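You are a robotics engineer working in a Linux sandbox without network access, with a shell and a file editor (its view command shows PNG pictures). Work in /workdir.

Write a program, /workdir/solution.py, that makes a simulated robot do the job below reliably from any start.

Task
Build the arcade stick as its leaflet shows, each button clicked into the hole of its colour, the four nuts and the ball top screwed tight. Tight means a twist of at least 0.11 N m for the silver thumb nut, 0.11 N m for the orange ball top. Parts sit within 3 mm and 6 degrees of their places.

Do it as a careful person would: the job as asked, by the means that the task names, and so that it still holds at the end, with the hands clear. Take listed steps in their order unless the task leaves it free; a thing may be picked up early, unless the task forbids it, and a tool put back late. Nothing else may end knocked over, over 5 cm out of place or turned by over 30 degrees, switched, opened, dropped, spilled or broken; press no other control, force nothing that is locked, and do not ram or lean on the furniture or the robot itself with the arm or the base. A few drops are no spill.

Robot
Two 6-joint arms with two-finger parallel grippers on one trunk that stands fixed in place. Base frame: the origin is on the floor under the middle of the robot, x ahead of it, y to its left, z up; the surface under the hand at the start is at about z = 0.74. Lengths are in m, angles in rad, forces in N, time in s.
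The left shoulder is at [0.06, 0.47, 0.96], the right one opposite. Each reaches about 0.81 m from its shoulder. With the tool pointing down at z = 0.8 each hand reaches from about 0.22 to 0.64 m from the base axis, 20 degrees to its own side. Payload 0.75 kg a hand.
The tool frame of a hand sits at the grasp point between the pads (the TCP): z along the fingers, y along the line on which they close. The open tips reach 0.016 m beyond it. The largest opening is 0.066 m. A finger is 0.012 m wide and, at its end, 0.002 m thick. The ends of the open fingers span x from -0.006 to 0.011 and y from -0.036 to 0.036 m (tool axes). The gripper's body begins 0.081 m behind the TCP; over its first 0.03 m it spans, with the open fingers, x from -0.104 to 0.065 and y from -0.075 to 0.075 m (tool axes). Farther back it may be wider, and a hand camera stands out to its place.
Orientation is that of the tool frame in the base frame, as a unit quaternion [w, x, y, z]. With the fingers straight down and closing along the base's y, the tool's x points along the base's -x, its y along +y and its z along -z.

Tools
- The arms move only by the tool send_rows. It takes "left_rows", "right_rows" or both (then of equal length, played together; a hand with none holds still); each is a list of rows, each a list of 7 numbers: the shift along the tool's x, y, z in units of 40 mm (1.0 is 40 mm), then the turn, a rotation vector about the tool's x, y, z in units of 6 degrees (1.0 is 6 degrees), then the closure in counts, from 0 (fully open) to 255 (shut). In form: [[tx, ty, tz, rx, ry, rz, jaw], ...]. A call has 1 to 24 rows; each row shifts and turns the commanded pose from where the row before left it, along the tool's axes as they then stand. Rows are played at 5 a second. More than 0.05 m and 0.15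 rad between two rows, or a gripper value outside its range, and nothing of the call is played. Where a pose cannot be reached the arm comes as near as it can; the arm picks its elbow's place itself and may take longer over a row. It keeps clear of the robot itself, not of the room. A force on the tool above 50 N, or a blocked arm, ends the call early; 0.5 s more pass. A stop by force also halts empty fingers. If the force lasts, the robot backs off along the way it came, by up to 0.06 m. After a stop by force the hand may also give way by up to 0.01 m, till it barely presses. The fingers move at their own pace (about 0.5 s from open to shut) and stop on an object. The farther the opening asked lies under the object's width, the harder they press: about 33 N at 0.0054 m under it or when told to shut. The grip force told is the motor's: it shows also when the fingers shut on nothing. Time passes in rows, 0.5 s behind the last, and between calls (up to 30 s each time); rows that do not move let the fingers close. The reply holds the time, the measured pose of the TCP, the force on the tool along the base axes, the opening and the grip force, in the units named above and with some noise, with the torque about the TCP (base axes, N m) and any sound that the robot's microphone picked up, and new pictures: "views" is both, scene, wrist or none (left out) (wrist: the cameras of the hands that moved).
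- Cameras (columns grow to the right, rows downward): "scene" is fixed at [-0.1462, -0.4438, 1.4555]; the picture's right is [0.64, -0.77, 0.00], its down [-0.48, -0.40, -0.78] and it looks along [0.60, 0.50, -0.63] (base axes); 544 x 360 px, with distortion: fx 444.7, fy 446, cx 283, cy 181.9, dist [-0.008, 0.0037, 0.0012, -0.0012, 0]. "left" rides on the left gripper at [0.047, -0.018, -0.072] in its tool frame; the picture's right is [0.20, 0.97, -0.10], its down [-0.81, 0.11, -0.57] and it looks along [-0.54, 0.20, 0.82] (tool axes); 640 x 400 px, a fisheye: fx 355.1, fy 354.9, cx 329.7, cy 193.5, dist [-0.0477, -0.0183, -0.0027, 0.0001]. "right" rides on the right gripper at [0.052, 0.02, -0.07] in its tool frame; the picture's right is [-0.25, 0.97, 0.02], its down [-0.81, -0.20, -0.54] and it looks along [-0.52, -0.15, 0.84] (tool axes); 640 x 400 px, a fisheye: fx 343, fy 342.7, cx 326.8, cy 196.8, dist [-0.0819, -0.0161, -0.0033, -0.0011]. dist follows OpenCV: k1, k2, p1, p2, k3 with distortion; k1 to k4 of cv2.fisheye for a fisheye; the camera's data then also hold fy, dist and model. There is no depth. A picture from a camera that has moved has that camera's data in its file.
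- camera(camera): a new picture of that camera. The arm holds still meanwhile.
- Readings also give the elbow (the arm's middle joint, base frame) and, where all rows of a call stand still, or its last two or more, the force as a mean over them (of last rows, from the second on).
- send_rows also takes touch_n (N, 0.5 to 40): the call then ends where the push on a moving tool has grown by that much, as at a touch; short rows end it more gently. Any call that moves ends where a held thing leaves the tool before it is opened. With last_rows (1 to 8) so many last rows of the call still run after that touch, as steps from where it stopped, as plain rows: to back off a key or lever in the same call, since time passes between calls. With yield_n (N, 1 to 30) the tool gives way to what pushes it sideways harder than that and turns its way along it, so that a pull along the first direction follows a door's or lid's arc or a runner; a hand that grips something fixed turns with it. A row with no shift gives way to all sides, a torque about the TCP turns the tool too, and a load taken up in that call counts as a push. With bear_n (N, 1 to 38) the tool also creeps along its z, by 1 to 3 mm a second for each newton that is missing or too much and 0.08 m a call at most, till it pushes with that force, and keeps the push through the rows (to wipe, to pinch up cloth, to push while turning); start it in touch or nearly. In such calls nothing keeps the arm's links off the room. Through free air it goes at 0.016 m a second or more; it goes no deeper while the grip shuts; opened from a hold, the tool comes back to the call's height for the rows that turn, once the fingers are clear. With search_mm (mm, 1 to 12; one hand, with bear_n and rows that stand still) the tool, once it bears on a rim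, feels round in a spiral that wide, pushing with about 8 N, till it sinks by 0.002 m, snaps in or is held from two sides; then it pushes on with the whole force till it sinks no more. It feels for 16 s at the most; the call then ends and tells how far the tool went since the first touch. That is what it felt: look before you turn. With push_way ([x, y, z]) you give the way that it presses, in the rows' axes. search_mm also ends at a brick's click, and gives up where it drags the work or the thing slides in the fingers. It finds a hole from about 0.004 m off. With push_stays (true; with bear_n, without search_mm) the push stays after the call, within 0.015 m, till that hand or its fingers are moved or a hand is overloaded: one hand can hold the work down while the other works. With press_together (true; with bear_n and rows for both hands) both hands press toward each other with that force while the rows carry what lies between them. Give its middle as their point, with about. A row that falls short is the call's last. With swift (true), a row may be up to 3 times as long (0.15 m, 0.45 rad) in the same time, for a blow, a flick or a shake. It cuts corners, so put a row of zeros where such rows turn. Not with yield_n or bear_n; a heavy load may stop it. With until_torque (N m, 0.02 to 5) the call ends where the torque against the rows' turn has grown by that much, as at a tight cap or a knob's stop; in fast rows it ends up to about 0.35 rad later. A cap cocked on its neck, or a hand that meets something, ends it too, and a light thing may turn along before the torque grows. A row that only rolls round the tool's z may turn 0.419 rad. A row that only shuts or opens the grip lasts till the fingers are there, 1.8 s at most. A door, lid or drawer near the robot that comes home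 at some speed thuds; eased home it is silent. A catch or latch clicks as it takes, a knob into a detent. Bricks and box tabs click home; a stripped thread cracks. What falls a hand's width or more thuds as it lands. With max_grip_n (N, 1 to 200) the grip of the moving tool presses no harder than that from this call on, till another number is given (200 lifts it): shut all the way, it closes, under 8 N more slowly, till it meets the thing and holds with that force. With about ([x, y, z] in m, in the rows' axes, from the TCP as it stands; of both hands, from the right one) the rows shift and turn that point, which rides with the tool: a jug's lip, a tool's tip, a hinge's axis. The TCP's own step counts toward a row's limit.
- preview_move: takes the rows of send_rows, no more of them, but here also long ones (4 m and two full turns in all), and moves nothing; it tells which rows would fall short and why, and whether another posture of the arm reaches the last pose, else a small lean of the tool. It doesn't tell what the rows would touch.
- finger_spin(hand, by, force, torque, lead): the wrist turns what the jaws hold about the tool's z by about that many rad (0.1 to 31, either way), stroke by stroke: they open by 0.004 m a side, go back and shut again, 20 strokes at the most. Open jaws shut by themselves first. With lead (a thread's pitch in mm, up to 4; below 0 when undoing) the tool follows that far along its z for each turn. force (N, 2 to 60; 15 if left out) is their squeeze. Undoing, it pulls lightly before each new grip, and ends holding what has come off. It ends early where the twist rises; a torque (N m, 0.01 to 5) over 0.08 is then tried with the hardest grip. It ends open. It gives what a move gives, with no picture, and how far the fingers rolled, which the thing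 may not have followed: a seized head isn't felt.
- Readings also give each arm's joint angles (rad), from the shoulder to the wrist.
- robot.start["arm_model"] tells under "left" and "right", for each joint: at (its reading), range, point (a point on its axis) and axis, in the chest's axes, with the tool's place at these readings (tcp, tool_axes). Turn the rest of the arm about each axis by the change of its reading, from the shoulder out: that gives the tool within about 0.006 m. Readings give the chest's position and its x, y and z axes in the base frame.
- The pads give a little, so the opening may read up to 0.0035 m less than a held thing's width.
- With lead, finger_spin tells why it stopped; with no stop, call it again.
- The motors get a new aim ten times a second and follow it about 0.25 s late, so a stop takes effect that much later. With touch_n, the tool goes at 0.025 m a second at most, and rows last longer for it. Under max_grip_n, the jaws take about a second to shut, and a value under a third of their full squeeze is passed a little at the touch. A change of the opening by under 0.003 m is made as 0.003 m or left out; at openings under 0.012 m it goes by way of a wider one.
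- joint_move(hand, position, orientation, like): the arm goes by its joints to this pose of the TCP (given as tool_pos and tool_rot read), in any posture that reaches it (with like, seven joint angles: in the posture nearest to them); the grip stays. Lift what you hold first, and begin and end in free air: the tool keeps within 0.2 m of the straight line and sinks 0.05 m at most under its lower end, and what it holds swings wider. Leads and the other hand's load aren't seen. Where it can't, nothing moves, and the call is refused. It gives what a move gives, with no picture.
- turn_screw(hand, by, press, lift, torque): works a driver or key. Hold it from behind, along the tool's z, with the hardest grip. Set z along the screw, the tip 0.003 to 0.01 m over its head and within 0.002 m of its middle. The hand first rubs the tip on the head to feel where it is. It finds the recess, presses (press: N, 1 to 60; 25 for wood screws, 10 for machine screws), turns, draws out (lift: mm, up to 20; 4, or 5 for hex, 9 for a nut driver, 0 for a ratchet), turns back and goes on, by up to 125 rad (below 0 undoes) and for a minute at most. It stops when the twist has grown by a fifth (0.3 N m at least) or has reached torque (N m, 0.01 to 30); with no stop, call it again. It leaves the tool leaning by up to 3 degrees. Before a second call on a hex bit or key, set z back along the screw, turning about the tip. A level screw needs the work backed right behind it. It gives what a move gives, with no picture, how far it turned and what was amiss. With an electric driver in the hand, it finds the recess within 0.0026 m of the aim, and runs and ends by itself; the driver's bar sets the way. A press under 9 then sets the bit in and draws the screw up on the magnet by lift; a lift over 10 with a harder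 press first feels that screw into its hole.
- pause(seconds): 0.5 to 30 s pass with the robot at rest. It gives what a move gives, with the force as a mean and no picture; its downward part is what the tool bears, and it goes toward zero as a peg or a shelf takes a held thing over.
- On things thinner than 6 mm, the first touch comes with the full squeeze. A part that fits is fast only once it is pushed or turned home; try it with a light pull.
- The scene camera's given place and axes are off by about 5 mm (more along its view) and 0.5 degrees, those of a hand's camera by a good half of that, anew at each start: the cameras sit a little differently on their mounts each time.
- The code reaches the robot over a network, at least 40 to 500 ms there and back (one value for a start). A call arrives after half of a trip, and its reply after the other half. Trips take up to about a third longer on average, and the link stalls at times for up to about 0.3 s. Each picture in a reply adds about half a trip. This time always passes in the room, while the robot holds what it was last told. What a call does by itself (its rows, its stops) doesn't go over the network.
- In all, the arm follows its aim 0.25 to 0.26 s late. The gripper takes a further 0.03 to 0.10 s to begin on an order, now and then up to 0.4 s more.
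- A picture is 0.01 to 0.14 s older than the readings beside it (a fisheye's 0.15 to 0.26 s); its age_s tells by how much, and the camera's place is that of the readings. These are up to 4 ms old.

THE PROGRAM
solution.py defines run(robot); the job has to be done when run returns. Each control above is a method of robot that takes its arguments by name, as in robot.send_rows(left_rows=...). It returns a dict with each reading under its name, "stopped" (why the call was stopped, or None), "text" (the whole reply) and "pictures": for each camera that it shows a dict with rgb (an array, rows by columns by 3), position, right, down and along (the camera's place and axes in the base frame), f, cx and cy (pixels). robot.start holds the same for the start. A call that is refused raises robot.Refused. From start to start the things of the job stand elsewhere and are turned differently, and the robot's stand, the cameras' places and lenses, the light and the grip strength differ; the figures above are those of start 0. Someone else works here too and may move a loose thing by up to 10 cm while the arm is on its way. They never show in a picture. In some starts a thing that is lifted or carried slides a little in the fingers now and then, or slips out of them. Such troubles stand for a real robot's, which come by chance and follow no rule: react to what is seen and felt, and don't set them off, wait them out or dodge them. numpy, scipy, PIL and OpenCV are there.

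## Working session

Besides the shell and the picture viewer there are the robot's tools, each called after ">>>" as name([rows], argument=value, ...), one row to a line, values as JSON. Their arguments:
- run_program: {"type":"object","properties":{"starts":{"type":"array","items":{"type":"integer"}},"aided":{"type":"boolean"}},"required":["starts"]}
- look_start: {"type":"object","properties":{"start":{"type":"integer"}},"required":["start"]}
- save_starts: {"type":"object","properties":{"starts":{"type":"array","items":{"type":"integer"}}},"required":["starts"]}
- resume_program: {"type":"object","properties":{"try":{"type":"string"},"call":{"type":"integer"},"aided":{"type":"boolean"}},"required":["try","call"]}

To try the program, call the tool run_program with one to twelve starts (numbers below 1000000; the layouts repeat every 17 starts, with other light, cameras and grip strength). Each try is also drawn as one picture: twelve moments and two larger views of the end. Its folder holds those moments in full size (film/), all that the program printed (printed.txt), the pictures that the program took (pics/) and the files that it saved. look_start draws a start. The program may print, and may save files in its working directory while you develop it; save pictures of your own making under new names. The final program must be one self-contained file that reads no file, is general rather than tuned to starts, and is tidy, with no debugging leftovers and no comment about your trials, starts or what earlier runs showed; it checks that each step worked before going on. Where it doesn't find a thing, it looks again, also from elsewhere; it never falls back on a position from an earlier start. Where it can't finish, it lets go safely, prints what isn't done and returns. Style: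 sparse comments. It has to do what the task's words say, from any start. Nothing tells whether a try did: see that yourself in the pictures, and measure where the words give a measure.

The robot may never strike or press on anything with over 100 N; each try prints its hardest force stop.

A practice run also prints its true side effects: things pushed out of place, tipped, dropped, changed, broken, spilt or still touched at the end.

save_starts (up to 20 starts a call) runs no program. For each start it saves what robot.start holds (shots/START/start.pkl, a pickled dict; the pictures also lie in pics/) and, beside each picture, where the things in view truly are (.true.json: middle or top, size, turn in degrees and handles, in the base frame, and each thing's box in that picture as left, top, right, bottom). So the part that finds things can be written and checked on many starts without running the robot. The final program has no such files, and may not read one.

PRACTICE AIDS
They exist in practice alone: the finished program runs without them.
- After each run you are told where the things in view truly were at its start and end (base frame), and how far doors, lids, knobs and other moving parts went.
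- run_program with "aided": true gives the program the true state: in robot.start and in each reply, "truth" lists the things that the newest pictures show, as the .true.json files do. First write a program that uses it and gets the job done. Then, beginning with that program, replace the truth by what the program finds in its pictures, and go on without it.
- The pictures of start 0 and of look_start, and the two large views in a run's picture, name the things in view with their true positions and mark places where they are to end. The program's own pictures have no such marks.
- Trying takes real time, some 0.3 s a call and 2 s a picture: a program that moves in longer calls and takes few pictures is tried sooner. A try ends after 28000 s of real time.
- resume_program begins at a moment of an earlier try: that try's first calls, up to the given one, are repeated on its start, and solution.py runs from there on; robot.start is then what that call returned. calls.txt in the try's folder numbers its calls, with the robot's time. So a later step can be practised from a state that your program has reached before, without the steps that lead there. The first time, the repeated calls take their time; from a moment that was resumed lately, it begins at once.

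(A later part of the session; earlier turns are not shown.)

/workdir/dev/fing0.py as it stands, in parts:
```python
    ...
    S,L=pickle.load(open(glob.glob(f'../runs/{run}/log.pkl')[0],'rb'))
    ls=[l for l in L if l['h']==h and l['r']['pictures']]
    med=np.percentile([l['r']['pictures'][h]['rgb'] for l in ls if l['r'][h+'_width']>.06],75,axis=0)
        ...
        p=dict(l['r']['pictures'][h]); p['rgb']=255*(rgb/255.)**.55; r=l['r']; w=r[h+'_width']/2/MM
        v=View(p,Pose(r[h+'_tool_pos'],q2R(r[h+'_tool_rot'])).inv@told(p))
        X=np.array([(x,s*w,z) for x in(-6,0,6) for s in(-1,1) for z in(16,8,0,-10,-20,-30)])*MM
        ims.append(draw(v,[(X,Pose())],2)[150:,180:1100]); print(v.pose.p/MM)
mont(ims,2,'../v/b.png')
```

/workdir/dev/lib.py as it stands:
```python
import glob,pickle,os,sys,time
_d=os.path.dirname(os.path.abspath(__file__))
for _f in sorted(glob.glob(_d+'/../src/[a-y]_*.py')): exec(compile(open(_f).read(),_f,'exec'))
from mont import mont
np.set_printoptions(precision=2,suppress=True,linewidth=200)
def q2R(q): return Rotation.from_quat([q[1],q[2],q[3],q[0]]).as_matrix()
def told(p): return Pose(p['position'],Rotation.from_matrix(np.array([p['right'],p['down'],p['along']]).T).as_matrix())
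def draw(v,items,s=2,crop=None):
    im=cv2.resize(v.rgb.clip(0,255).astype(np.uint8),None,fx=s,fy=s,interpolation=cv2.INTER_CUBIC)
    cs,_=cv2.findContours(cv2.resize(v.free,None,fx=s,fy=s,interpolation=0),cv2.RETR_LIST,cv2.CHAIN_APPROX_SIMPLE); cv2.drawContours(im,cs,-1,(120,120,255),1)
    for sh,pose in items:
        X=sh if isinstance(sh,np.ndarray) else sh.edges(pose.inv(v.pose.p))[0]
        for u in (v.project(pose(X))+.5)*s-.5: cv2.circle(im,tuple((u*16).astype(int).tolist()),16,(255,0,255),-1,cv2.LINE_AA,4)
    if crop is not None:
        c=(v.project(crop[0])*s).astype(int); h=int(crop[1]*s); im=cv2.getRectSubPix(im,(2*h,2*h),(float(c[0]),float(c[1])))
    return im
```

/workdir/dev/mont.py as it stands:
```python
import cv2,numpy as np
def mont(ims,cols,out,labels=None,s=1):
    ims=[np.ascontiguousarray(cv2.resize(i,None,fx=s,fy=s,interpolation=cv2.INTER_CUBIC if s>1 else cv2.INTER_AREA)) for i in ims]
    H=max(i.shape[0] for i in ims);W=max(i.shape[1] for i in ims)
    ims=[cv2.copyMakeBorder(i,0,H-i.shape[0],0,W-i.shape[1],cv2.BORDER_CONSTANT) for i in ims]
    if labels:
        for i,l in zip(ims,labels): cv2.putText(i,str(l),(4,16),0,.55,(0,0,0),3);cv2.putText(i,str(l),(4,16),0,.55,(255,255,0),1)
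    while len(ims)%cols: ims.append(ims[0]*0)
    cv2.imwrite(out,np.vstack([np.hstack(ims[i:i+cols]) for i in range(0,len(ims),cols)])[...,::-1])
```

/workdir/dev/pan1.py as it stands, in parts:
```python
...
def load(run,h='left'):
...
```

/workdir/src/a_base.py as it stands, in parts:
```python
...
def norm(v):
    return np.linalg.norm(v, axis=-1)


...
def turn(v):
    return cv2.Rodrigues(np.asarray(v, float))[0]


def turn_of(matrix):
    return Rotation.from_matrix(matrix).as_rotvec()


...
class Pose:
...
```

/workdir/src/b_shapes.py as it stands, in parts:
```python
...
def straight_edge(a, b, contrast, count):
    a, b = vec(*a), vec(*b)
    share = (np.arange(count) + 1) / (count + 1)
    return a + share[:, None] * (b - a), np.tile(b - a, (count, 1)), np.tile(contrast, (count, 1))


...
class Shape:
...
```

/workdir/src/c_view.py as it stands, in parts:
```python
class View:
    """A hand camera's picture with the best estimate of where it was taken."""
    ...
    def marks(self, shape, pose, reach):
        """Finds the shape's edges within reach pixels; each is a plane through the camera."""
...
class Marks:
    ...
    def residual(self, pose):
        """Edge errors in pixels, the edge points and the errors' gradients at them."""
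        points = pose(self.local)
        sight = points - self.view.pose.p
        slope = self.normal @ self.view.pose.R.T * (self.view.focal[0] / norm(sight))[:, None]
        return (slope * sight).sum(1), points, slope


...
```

View /workdir/v/b.png

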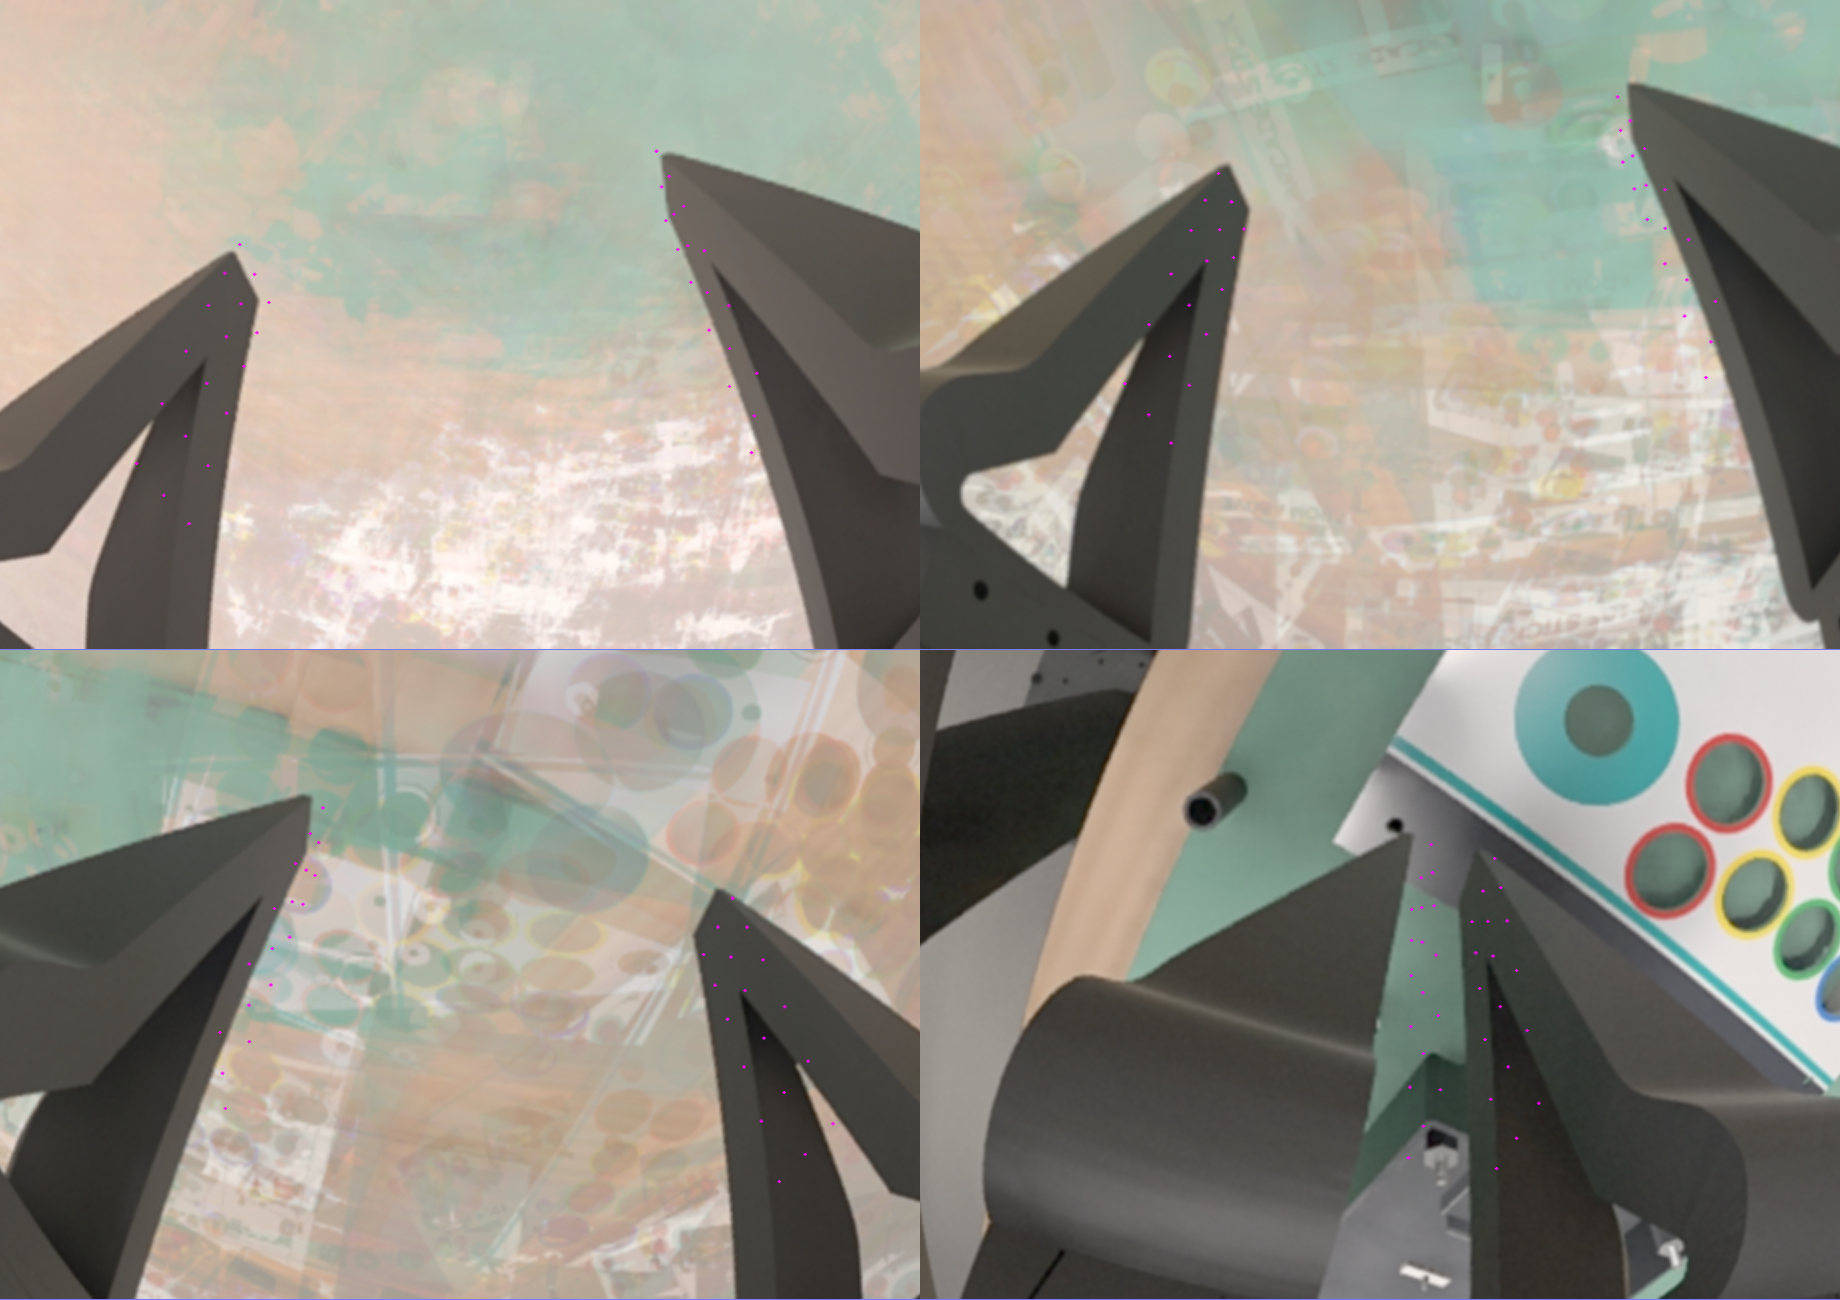

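```bash
cd /workdir/dev; cat > fing1.py <<'E'
from lib import *
from scipy.optimize import least_squares
# per finger: ztip, xfar0, xfar1, xo0, yo0, xo1, yo1, yin0, yin1
G=np.array([[16,-6,-10,6,2,16,20,0,0]]*2,float)
def lines(G,w):
    out=[]
    for s,g in zip((1,-1),G):
        pts=[((g[2],s*(w+g[8]),-30),(g[1],s*(w+g[7]),16),20),((-5,s*(w+g[7]),g[0]),(5,s*(w+g[7]),g[0]),8),((g[3],s*(w+g[4]),16),(g[3]+(g[5]-g[3])*.75,s*(w+g[4]+(g[6]-g[4])*.75),16-46*.75),20)]
        out+=[straight_edge(a,b,-s*DARKER,n) for a,b,n in pts]
    return out
C=[]
for f in sorted(glob.glob('../runs/00[89]*/log.pkl')):
    S,L=pickle.load(open(f,'rb'))
    for h in('left','right'):
        ls=[l for l in L if l['h']==h and l['r']['pictures']]
        Ms=[Pose(l['r'][h+'_tool_pos'],q2R(l['r'][h+'_tool_rot'])).inv@told(l['r']['pictures'][h]) for l in ls]
        M=Pose(np.mean([m.p for m in Ms],0),Rotation.from_matrix([m.R for m in Ms]).mean().as_matrix())
        med=np.percentile([l['r']['pictures'][h]['rgb'] for l in ls if l['r'][h+'_width']>.06],75,axis=0); vs=[]
        for l,rgb in ((ls[0],med),(ls[-3],None),(ls[-2],None)):
            p=dict(l['r']['pictures'][h]); p['rgb']=p['rgb'] if rgb is None else rgb
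            v=View(p,M); v.w=l['r'][h+'_width']/2/MM; vs.append(v)
        C.append([vs,Pose()])
for it,reach in enumerate((25,14,8,4,3,2)):
    obs=[]
    for c in C:
        v=c[0][0]
        if it<3: c[1]=Fit([v],Shape(MM,lines=lines(G,v.w)),Pose(),[.003]*3+[.005]*3,(25,25,reach)).pose
        for v in c[0][:2 if it<3 else 3]:
            sh=Shape(MM,lines=lines(G,v.w)); m=v.marks(sh,c[1],reach)
            obs.append((C.index(c),v,m,norm(m.local[:,None]-sh.lines[0]).argmin(1)))
    x0=np.r_[G.ravel(),np.ravel([np.r_[c[1].p/MM,turn_of(c[1].R)/DEG] for c in C])]
    def res(x):
        g=x[:18].reshape(2,9); y=x[18:].reshape(-1,6); P=[Pose(a[:3]*MM,turn(a[3:]*DEG)) for a in y]; X0=Shape(MM,lines=lines(g,0)).lines[0]; sg=np.repeat([1,-1],48)
        r=[(y/[2.5,2.5,2.5,.3,.3,.3]).ravel()*.5]
        for i,v,m,k in obs:
            m.local=(X0+sg[:,None]*EY*v.w*MM)[k]; r.append(m.residual(P[i])[0]*m.weight)
        return np.concatenate(r)
    s=least_squares(res,x0,loss='soft_l1',f_scale=reach/6,max_nfev=8); G=s.x[:18].reshape(2,9); y=s.x[18:].reshape(-1,6)
    for c,a in zip(C,y): c[1]=Pose(a[:3]*MM,turn(a[3:]*DEG))
print(np.median(abs(s.fun)),G,y.std(0),y.mean(0))
for i in (0,4): 
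    M=C[i][0][0].pose; D=M.inv@C[i][1].inv@M; print('mount err',D.p/MM,turn_of(D.R)/DEG)
pickle.dump([(c[1].p,c[1].R) for c in C],open('fing.pkl','wb'))
mont([draw(v,[(Shape(MM,lines=lines(G,v.w)),c[1])],1) for c in (C[16],C[17]) for v in c[0]],3,'../v/b.png')
E
time python3 fing1.py
```

```text
0.5917218802961024 [[-37.79  15.7    7.67  13.93 -12.69  23.36   6.21   1.15   0.35]
 [-32.7   15.4    7.59  17.7  -24.2   25.69   4.4    0.61   1.49]] [ 5.22  3.   11.5   1.46  1.33  1.41] [-7.68  0.14 26.93  0.16 -0.4   0.41]
mount err [  4.89  10.11 -33.48] [ 0.89 -1.51 -0.48]
mount err [ -1.72   8.72 -21.7 ] [-0.81 -2.79 -2.17]
real	0m24.212s
user	0m31.344s
sys	0m0.590s
```

View /workdir/v/b.png

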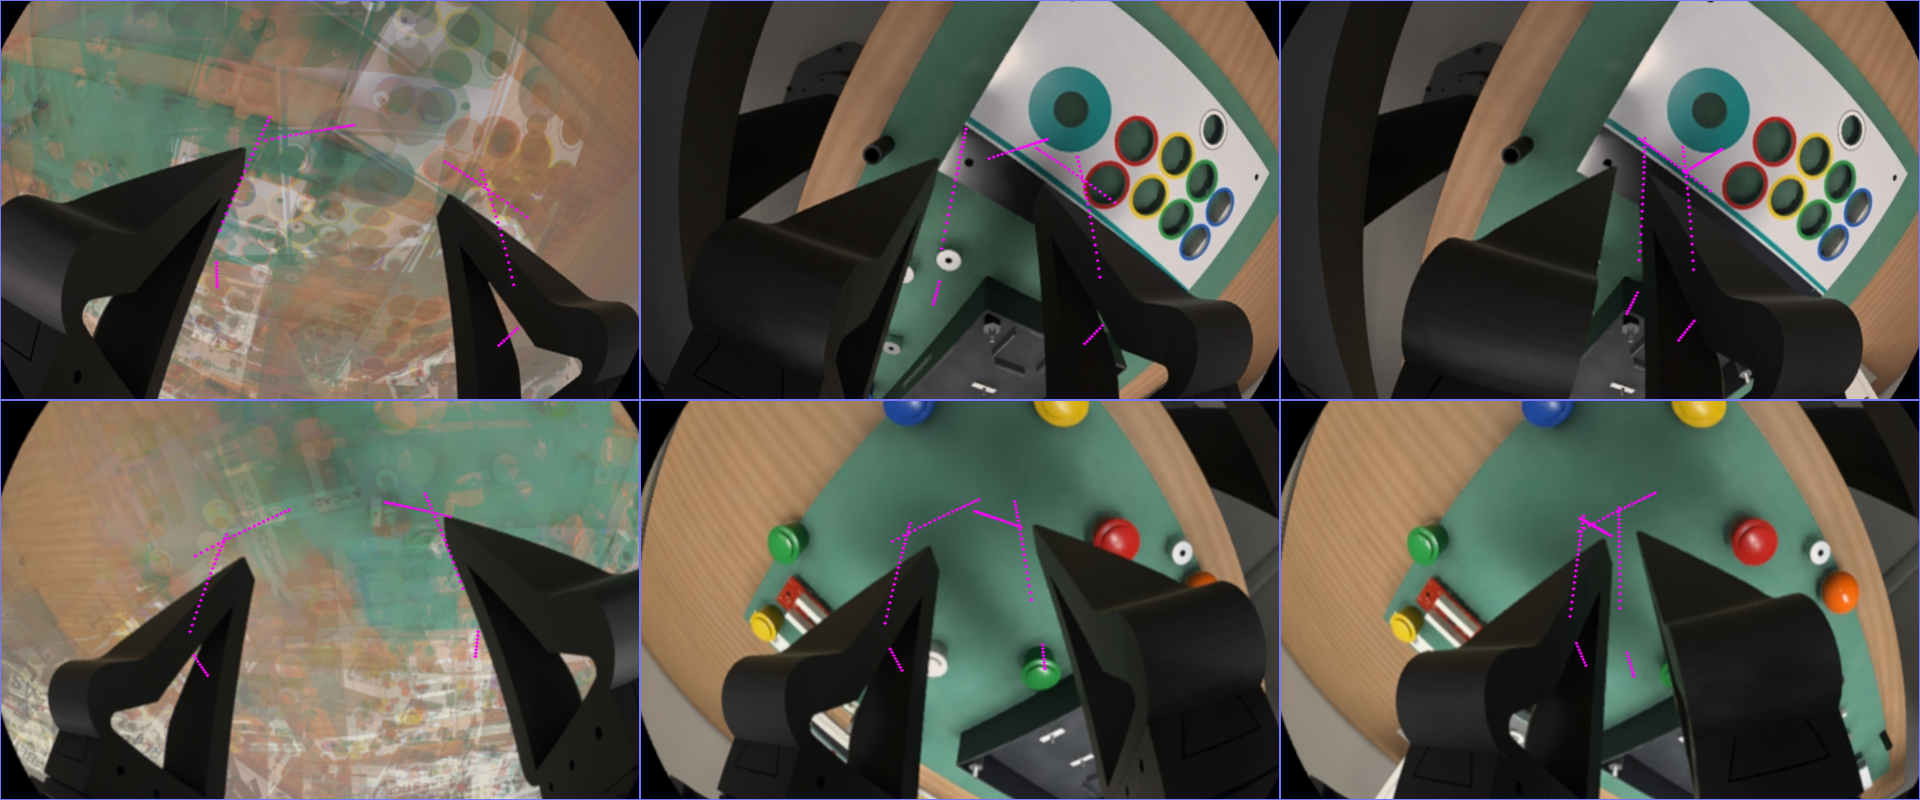

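```bash
cd /workdir; ls; ls src dev runs; wc -l src/* dev/*
```

```text
dev
pics
runs
shots
solution.py
src
start0
up.py
v
dev:
boxfit.py
explib.py
fing.pkl
fing0.py
fing1.py
fr.py
geo.py
kin1.py
lib.py
mont.py
pan0.py
pan1.py

runs:
002_start0
003_start0
004_start0
005_start0
006_start0
008_start102
008_start103
008_start104
008_start105
009_start106
009_start107
009_start108
009_start109
009_start110
009_start111
009_start112
009_start113
009_start114
009_start115
009_start117
009_start118

src:
a_base.py
b_shapes.py
c_view.py
   82 src/a_base.py
   84 src/b_shapes.py
  104 src/c_view.py
   17 dev/boxfit.py
   54 dev/explib.py
    7 dev/fing.pkl
   12 dev/fing0.py
   44 dev/fing1.py
   17 dev/fr.py
   17 dev/geo.py
   40 dev/kin1.py
   16 dev/lib.py
    9 dev/mont.py
   20 dev/pan0.py
   48 dev/pan1.py
  571 total
```

```bash
cd /workdir; cat src/a_base.py src/b_shapes.py src/c_view.py
```

```text
"""Assembles the arcade stick in the order of its leaflet, guided by the two hand cameras."""
import itertools

import cv2
import numpy as np
from scipy import ndimage
from scipy.spatial.transform import Rotation

MM = 1e-3
DEG = np.pi / 180
EX, EY, UP = np.eye(3)


def vec(*values):
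    return np.array(values, float)


def norm(v):
    return np.linalg.norm(v, axis=-1)


def unit(v):
    return v / (norm(v)[..., None] + 1e-12)


def turn(v):
    return cv2.Rodrigues(np.asarray(v, float))[0]


def turn_of(matrix):
    return Rotation.from_matrix(matrix).as_rotvec()


def turn_onto(a, b):
    axis = np.cross(a, b)
    return turn(unit(axis) * np.arctan2(norm(axis), a @ b))


def wrap(angle, period=2 * np.pi):
    return (angle + period / 2) % period - period / 2


def heading(v):
    return np.arctan2(v[1], v[0])


class Pose:
    def __init__(self, p=(0, 0, 0), R=None):
        self.p = np.array(p, float)
        self.R = np.eye(3) if R is None else R

    def __call__(self, points):
        return np.asarray(points) @ self.R.T + self.p

    def __matmul__(self, other):
        return Pose(self(other.p), self.R @ other.R)

    def __add__(self, shift):
        return Pose(self.p + shift, self.R)

    @property
    def inv(self):
        return Pose(-self.p @ self.R, self.R.T)

    @property
    def axis(self):
        return self.R[:, 2]

    @property
    def yaw(self):
        return heading(self.R[:, 0])

    def turned(self, R, about=None):
        about = self.p if about is None else about
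        return Pose(about + R @ (self.p - about), R @ self.R)

    def toward(self, other, share):
        return Pose(self.p + share * (other.p - self.p), turn(share * turn_of(other.R @ self.R.T)) @ self.R)


def flat_pose(p, yaw=0.0):
    return Pose(p, turn(UP * yaw))


LENS_LIMIT = 1.08
DARKER, LIGHTER, OTHER = vec(1, 1, 1) / 3, -vec(1, 1, 1) / 3, vec(0, 0, 0)


def ring(radius, z, centre=(0, 0), count=48):
    a = np.arange(count) * 2 * np.pi / count
    return np.c_[centre[0] + radius * np.cos(a), centre[1] + radius * np.sin(a), np.full(count, z)]


def lathe(*profile, centre=(0, 0)):
    return np.vstack([ring(radius, z, centre) for radius, z in profile])


def box(xs, ys, zs):
    return np.array(list(itertools.product(xs, ys, zs)), float)


def round_edge(radius, z, contrast, centre=(0, 0), count=32):
    points = ring(radius, z, centre, count)
    return points, np.cross(UP, points - vec(*centre, z)), np.tile(contrast, (count, 1))


def straight_edge(a, b, contrast, count):
    a, b = vec(*a), vec(*b)
    share = (np.arange(count) + 1) / (count + 1)
    return a + share[:, None] * (b - a), np.tile(b - a, (count, 1)), np.tile(contrast, (count, 1))


def square_edges(xs, ys, z, contrast, counts):
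    corners = [(xs[0], ys[0], z), (xs[1], ys[0], z), (xs[1], ys[1], z), (xs[0], ys[1], z)]
    return [straight_edge(corners[i], corners[(i + 1) % 4], contrast, counts[i % 2]) for i in range(4)]


class Shape:
    def __init__(self, size, solids=(), lines=(), outline=None, count=60, tint=None):
        self.solids = [s * size for s in solids]
        self.lines = [np.vstack(x) for x in zip(*lines)] if lines else [np.zeros((0, 3))] * 3
        self.lines[0] = self.lines[0] * size
        self.outline, self.count, self.tint = outline, count, tint

    def edges(self, eye):
        if self.outline is None:
            return self.lines
        return [np.vstack(pair) for pair in zip(self.silhouette(eye), self.lines)]

    def silhouette(self, eye):
        axes = turn_onto(UP, unit(eye - self.solids[0].mean(0)))
        hulls = []
        for solid in self.solids:
            c = (solid - eye) @ axes
            flat = c[:, :2] / np.maximum(-c[:, 2:], 1e-3)
            order = cv2.convexHull(flat.astype(np.float32), returnPoints=False).ravel()
            order = np.r_[order, order[0]]
            hulls.append((solid[order], flat[order]))
        spacing = max(norm(np.diff(corner, axis=0)).sum() for corner, _ in hulls) / self.count
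        points, tangents = [], []
        for corner, flat in hulls:
            side = np.diff(corner, axis=0)
            arc = np.r_[0, np.cumsum(norm(np.cross(side, unit(corner[1:] - eye))) + 1e-9)]
            at = np.arange(spacing / 2, arc[-1], spacing)
            k = np.searchsorted(arc, at) - 1
            p = corner[k] + side[k] * ((at - arc[k]) / np.diff(arc)[k])[:, None]
            c = (p - eye) @ axes
            xy = c[:, :2] / np.maximum(-c[:, 2:], 1e-3)
            shown = np.ones(len(p), bool)
            for _, other in hulls:
                if other is not flat:
                    d, rel = np.diff(other, axis=0), xy[:, None] - other[:-1]
                    shown &= (d[:, 0] * rel[..., 1] - d[:, 1] * rel[..., 0] < 0).any(1)
            points.append(p[shown])
            tangents.append(side[k][shown])
        points = np.vstack(points)
        return points, np.vstack(tangents), np.tile(self.outline, (len(points), 1))

    def strength(self, profile, contrast):
        change = profile[:, 4:] - profile[:, :-4]
        if self.tint is not None:
            like = (profile / (profile.sum(-1, keepdims=True) + 30)) @ self.tint
            drop = ndimage.uniform_filter1d(like[:, :-4] - like[:, 4:], 5, axis=1)
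            return np.sqrt(norm(change) * 300 * np.maximum(drop, 0))
        signed = (change * contrast[:, None]).sum(-1)
        return np.where(contrast.any(1)[:, None], signed, norm(change) / 1.7)


class View:
    """A hand camera's picture with the best estimate of where it was taken."""

    def __init__(self, picture, pose):
        self.rgb = cv2.GaussianBlur(np.asarray(picture["rgb"], np.float32), (0, 0), 0.7)
        self.focal = vec(picture["f"], picture["fy"])
        self.centre = vec(picture["cx"], picture["cy"])
        self.dist = np.r_[np.asarray(picture["dist"])[3::-1], 1.0]
        self.pose = pose
        self.free = np.ones(self.rgb.shape[:2], np.uint8)

    def project(self, points):
        c = (np.asarray(points) - self.pose.p) @ self.pose.R
        r = np.hypot(c[..., 0], c[..., 1]) + 1e-12
        angle = np.arctan2(r, c[..., 2])
        bent = np.where(angle < LENS_LIMIT, angle * np.polyval(self.dist, angle ** 2), angle + 1)
        return c[..., :2] * (bent / r)[..., None] * self.focal + self.centre

    def ray(self, pixels):
        d = (np.asarray(pixels) - self.centre) / self.focal
        table = np.linspace(0, 1.25, 250)
        angle = np.interp(norm(d), table * np.polyval(self.dist, table ** 2), table)[..., None]
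        return np.concatenate([unit(d) * np.sin(angle), np.cos(angle)], -1) @ self.pose.R.T

    def at_height(self, pixels, z):
        d = self.ray(pixels)
        return self.pose.p + d * ((z - self.pose.p[2]) / np.minimum(d[..., 2:], -1e-3))

    def sample(self, points):
        uv = self.project(points).astype(np.float32)
        return (cv2.remap(self.rgb, uv, None, cv2.INTER_LINEAR, borderMode=cv2.BORDER_REPLICATE),
                cv2.remap(self.free, uv, None, cv2.INTER_NEAREST) > 0)

    def marks(self, shape, pose, reach):
        """Finds the shape's edges within reach pixels; each is a plane through the camera."""
        eye = self.pose.p
        local, tangent, contrast = shape.edges(pose.inv(eye))
        points, tangent = pose(local), tangent @ pose.R.T
        pixel = norm(points - eye)[:, None] / self.focal[0]
        across = unit(np.cross(points - eye, tangent)) * pixel
        along = unit(np.cross(across, points - eye)) * pixel
        steps = np.arange(-reach - 2, reach + 2.01, 0.5)
        line = points[:, None] + across[:, None] * steps[:, None]
        profile, free = self.sample(line)
        profile = (profile + self.sample(line + 1.3 * along[:, None])[0]
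                   + self.sample(line - 1.3 * along[:, None])[0]) / 3
        free = ndimage.minimum_filter1d(free, 7, axis=1)[:, 2:-2]
        steps = steps[2:-2]
        strength = shape.strength(profile, contrast) * free
        peak = np.zeros(strength.shape, bool)
        peak[:, 1:-1] = ((strength[:, 1:-1] >= strength[:, :-2]) & (strength[:, 1:-1] > strength[:, 2:])
                         & free[:, :-2] & free[:, 2:])
        best = np.argmax(strength * peak * np.exp(-0.5 * (steps / reach) ** 2), 1).clip(1, len(steps) - 2)
        index = np.arange(len(best))
        low, top, high = (strength[index, best + k] for k in (-1, 0, 1))
        offset = steps[best] + 0.25 * (high - low) / np.maximum(2 * top - low - high, 1e-6)
        seen = free[:, len(steps) // 2]
        found = seen & peak[index, best] & (top > 5)
        normal = unit(np.cross(points + across * offset[:, None] - eye, tangent)) @ self.pose.R
        return Marks(self, local[found], normal[found], np.minimum(top[found] / 20, 1), int(seen.sum()), len(seen))


class Marks:
    def __init__(self, view, local, normal, weight, seen, total):
        self.view, self.local, self.normal, self.weight = view, local, normal, weight
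        self.seen, self.total = seen, total

    def residual(self, pose):
        """Edge errors in pixels, the edge points and the errors' gradients at them."""
        points = pose(self.local)
        sight = points - self.view.pose.p
        slope = self.normal @ self.view.pose.R.T * (self.view.focal[0] / norm(sight))[:, None]
        return (slope * sight).sum(1), points, slope


class Fit:
    """Moves a shape until its edges lie on those of the pictures; slack bounds each shift and turn."""

    def __init__(self, views, shape, pose, slack, reaches=(10, 6, 3, 2), frame=None, swell=0.4):
        frame = np.eye(3) if frame is None else frame
        prior = 1 / np.r_[slack, swell] ** 2
        moved = np.zeros(7)
        self.shape, self.pose, self.support, self.share, self.marks = shape, pose, 0.0, 0.0, []
        for reach in reaches:
            marks = [view.marks(shape, pose, reach) for view in views]
            sure = np.concatenate([m.weight for m in marks])
            if len(sure) < 6:
                return
            for _ in range(4):
                error, points, slope = (np.concatenate(x) for x in zip(*(m.residual(pose) for m in marks)))
                error += moved[6]
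                weight = sure / (1 + (error / (0.3 * reach)) ** 2) * 4 / (1 + len(sure) / 100)
                J = np.c_[slope @ frame, np.cross(points - pose.p, slope) @ frame, np.ones(len(error))]
                H = (J.T * weight) @ J + np.diag(prior)
                step = -np.linalg.solve(H, (J.T * weight) @ error + prior * moved)
                moved += step
                pose = pose.turned(turn(frame @ step[3:6])) + frame @ step[:3]
        seen = sum(m.seen for m in marks)
        self.pose, self.marks, self.swell = pose, marks, moved[6]
        self.support = float((sure * np.exp(-0.5 * (error + J @ step) ** 2)).sum() / seen)
        self.share = seen / sum(m.total for m in marks)
        self.doubt = np.sqrt(np.diag(np.linalg.inv(H)))[:6]
```

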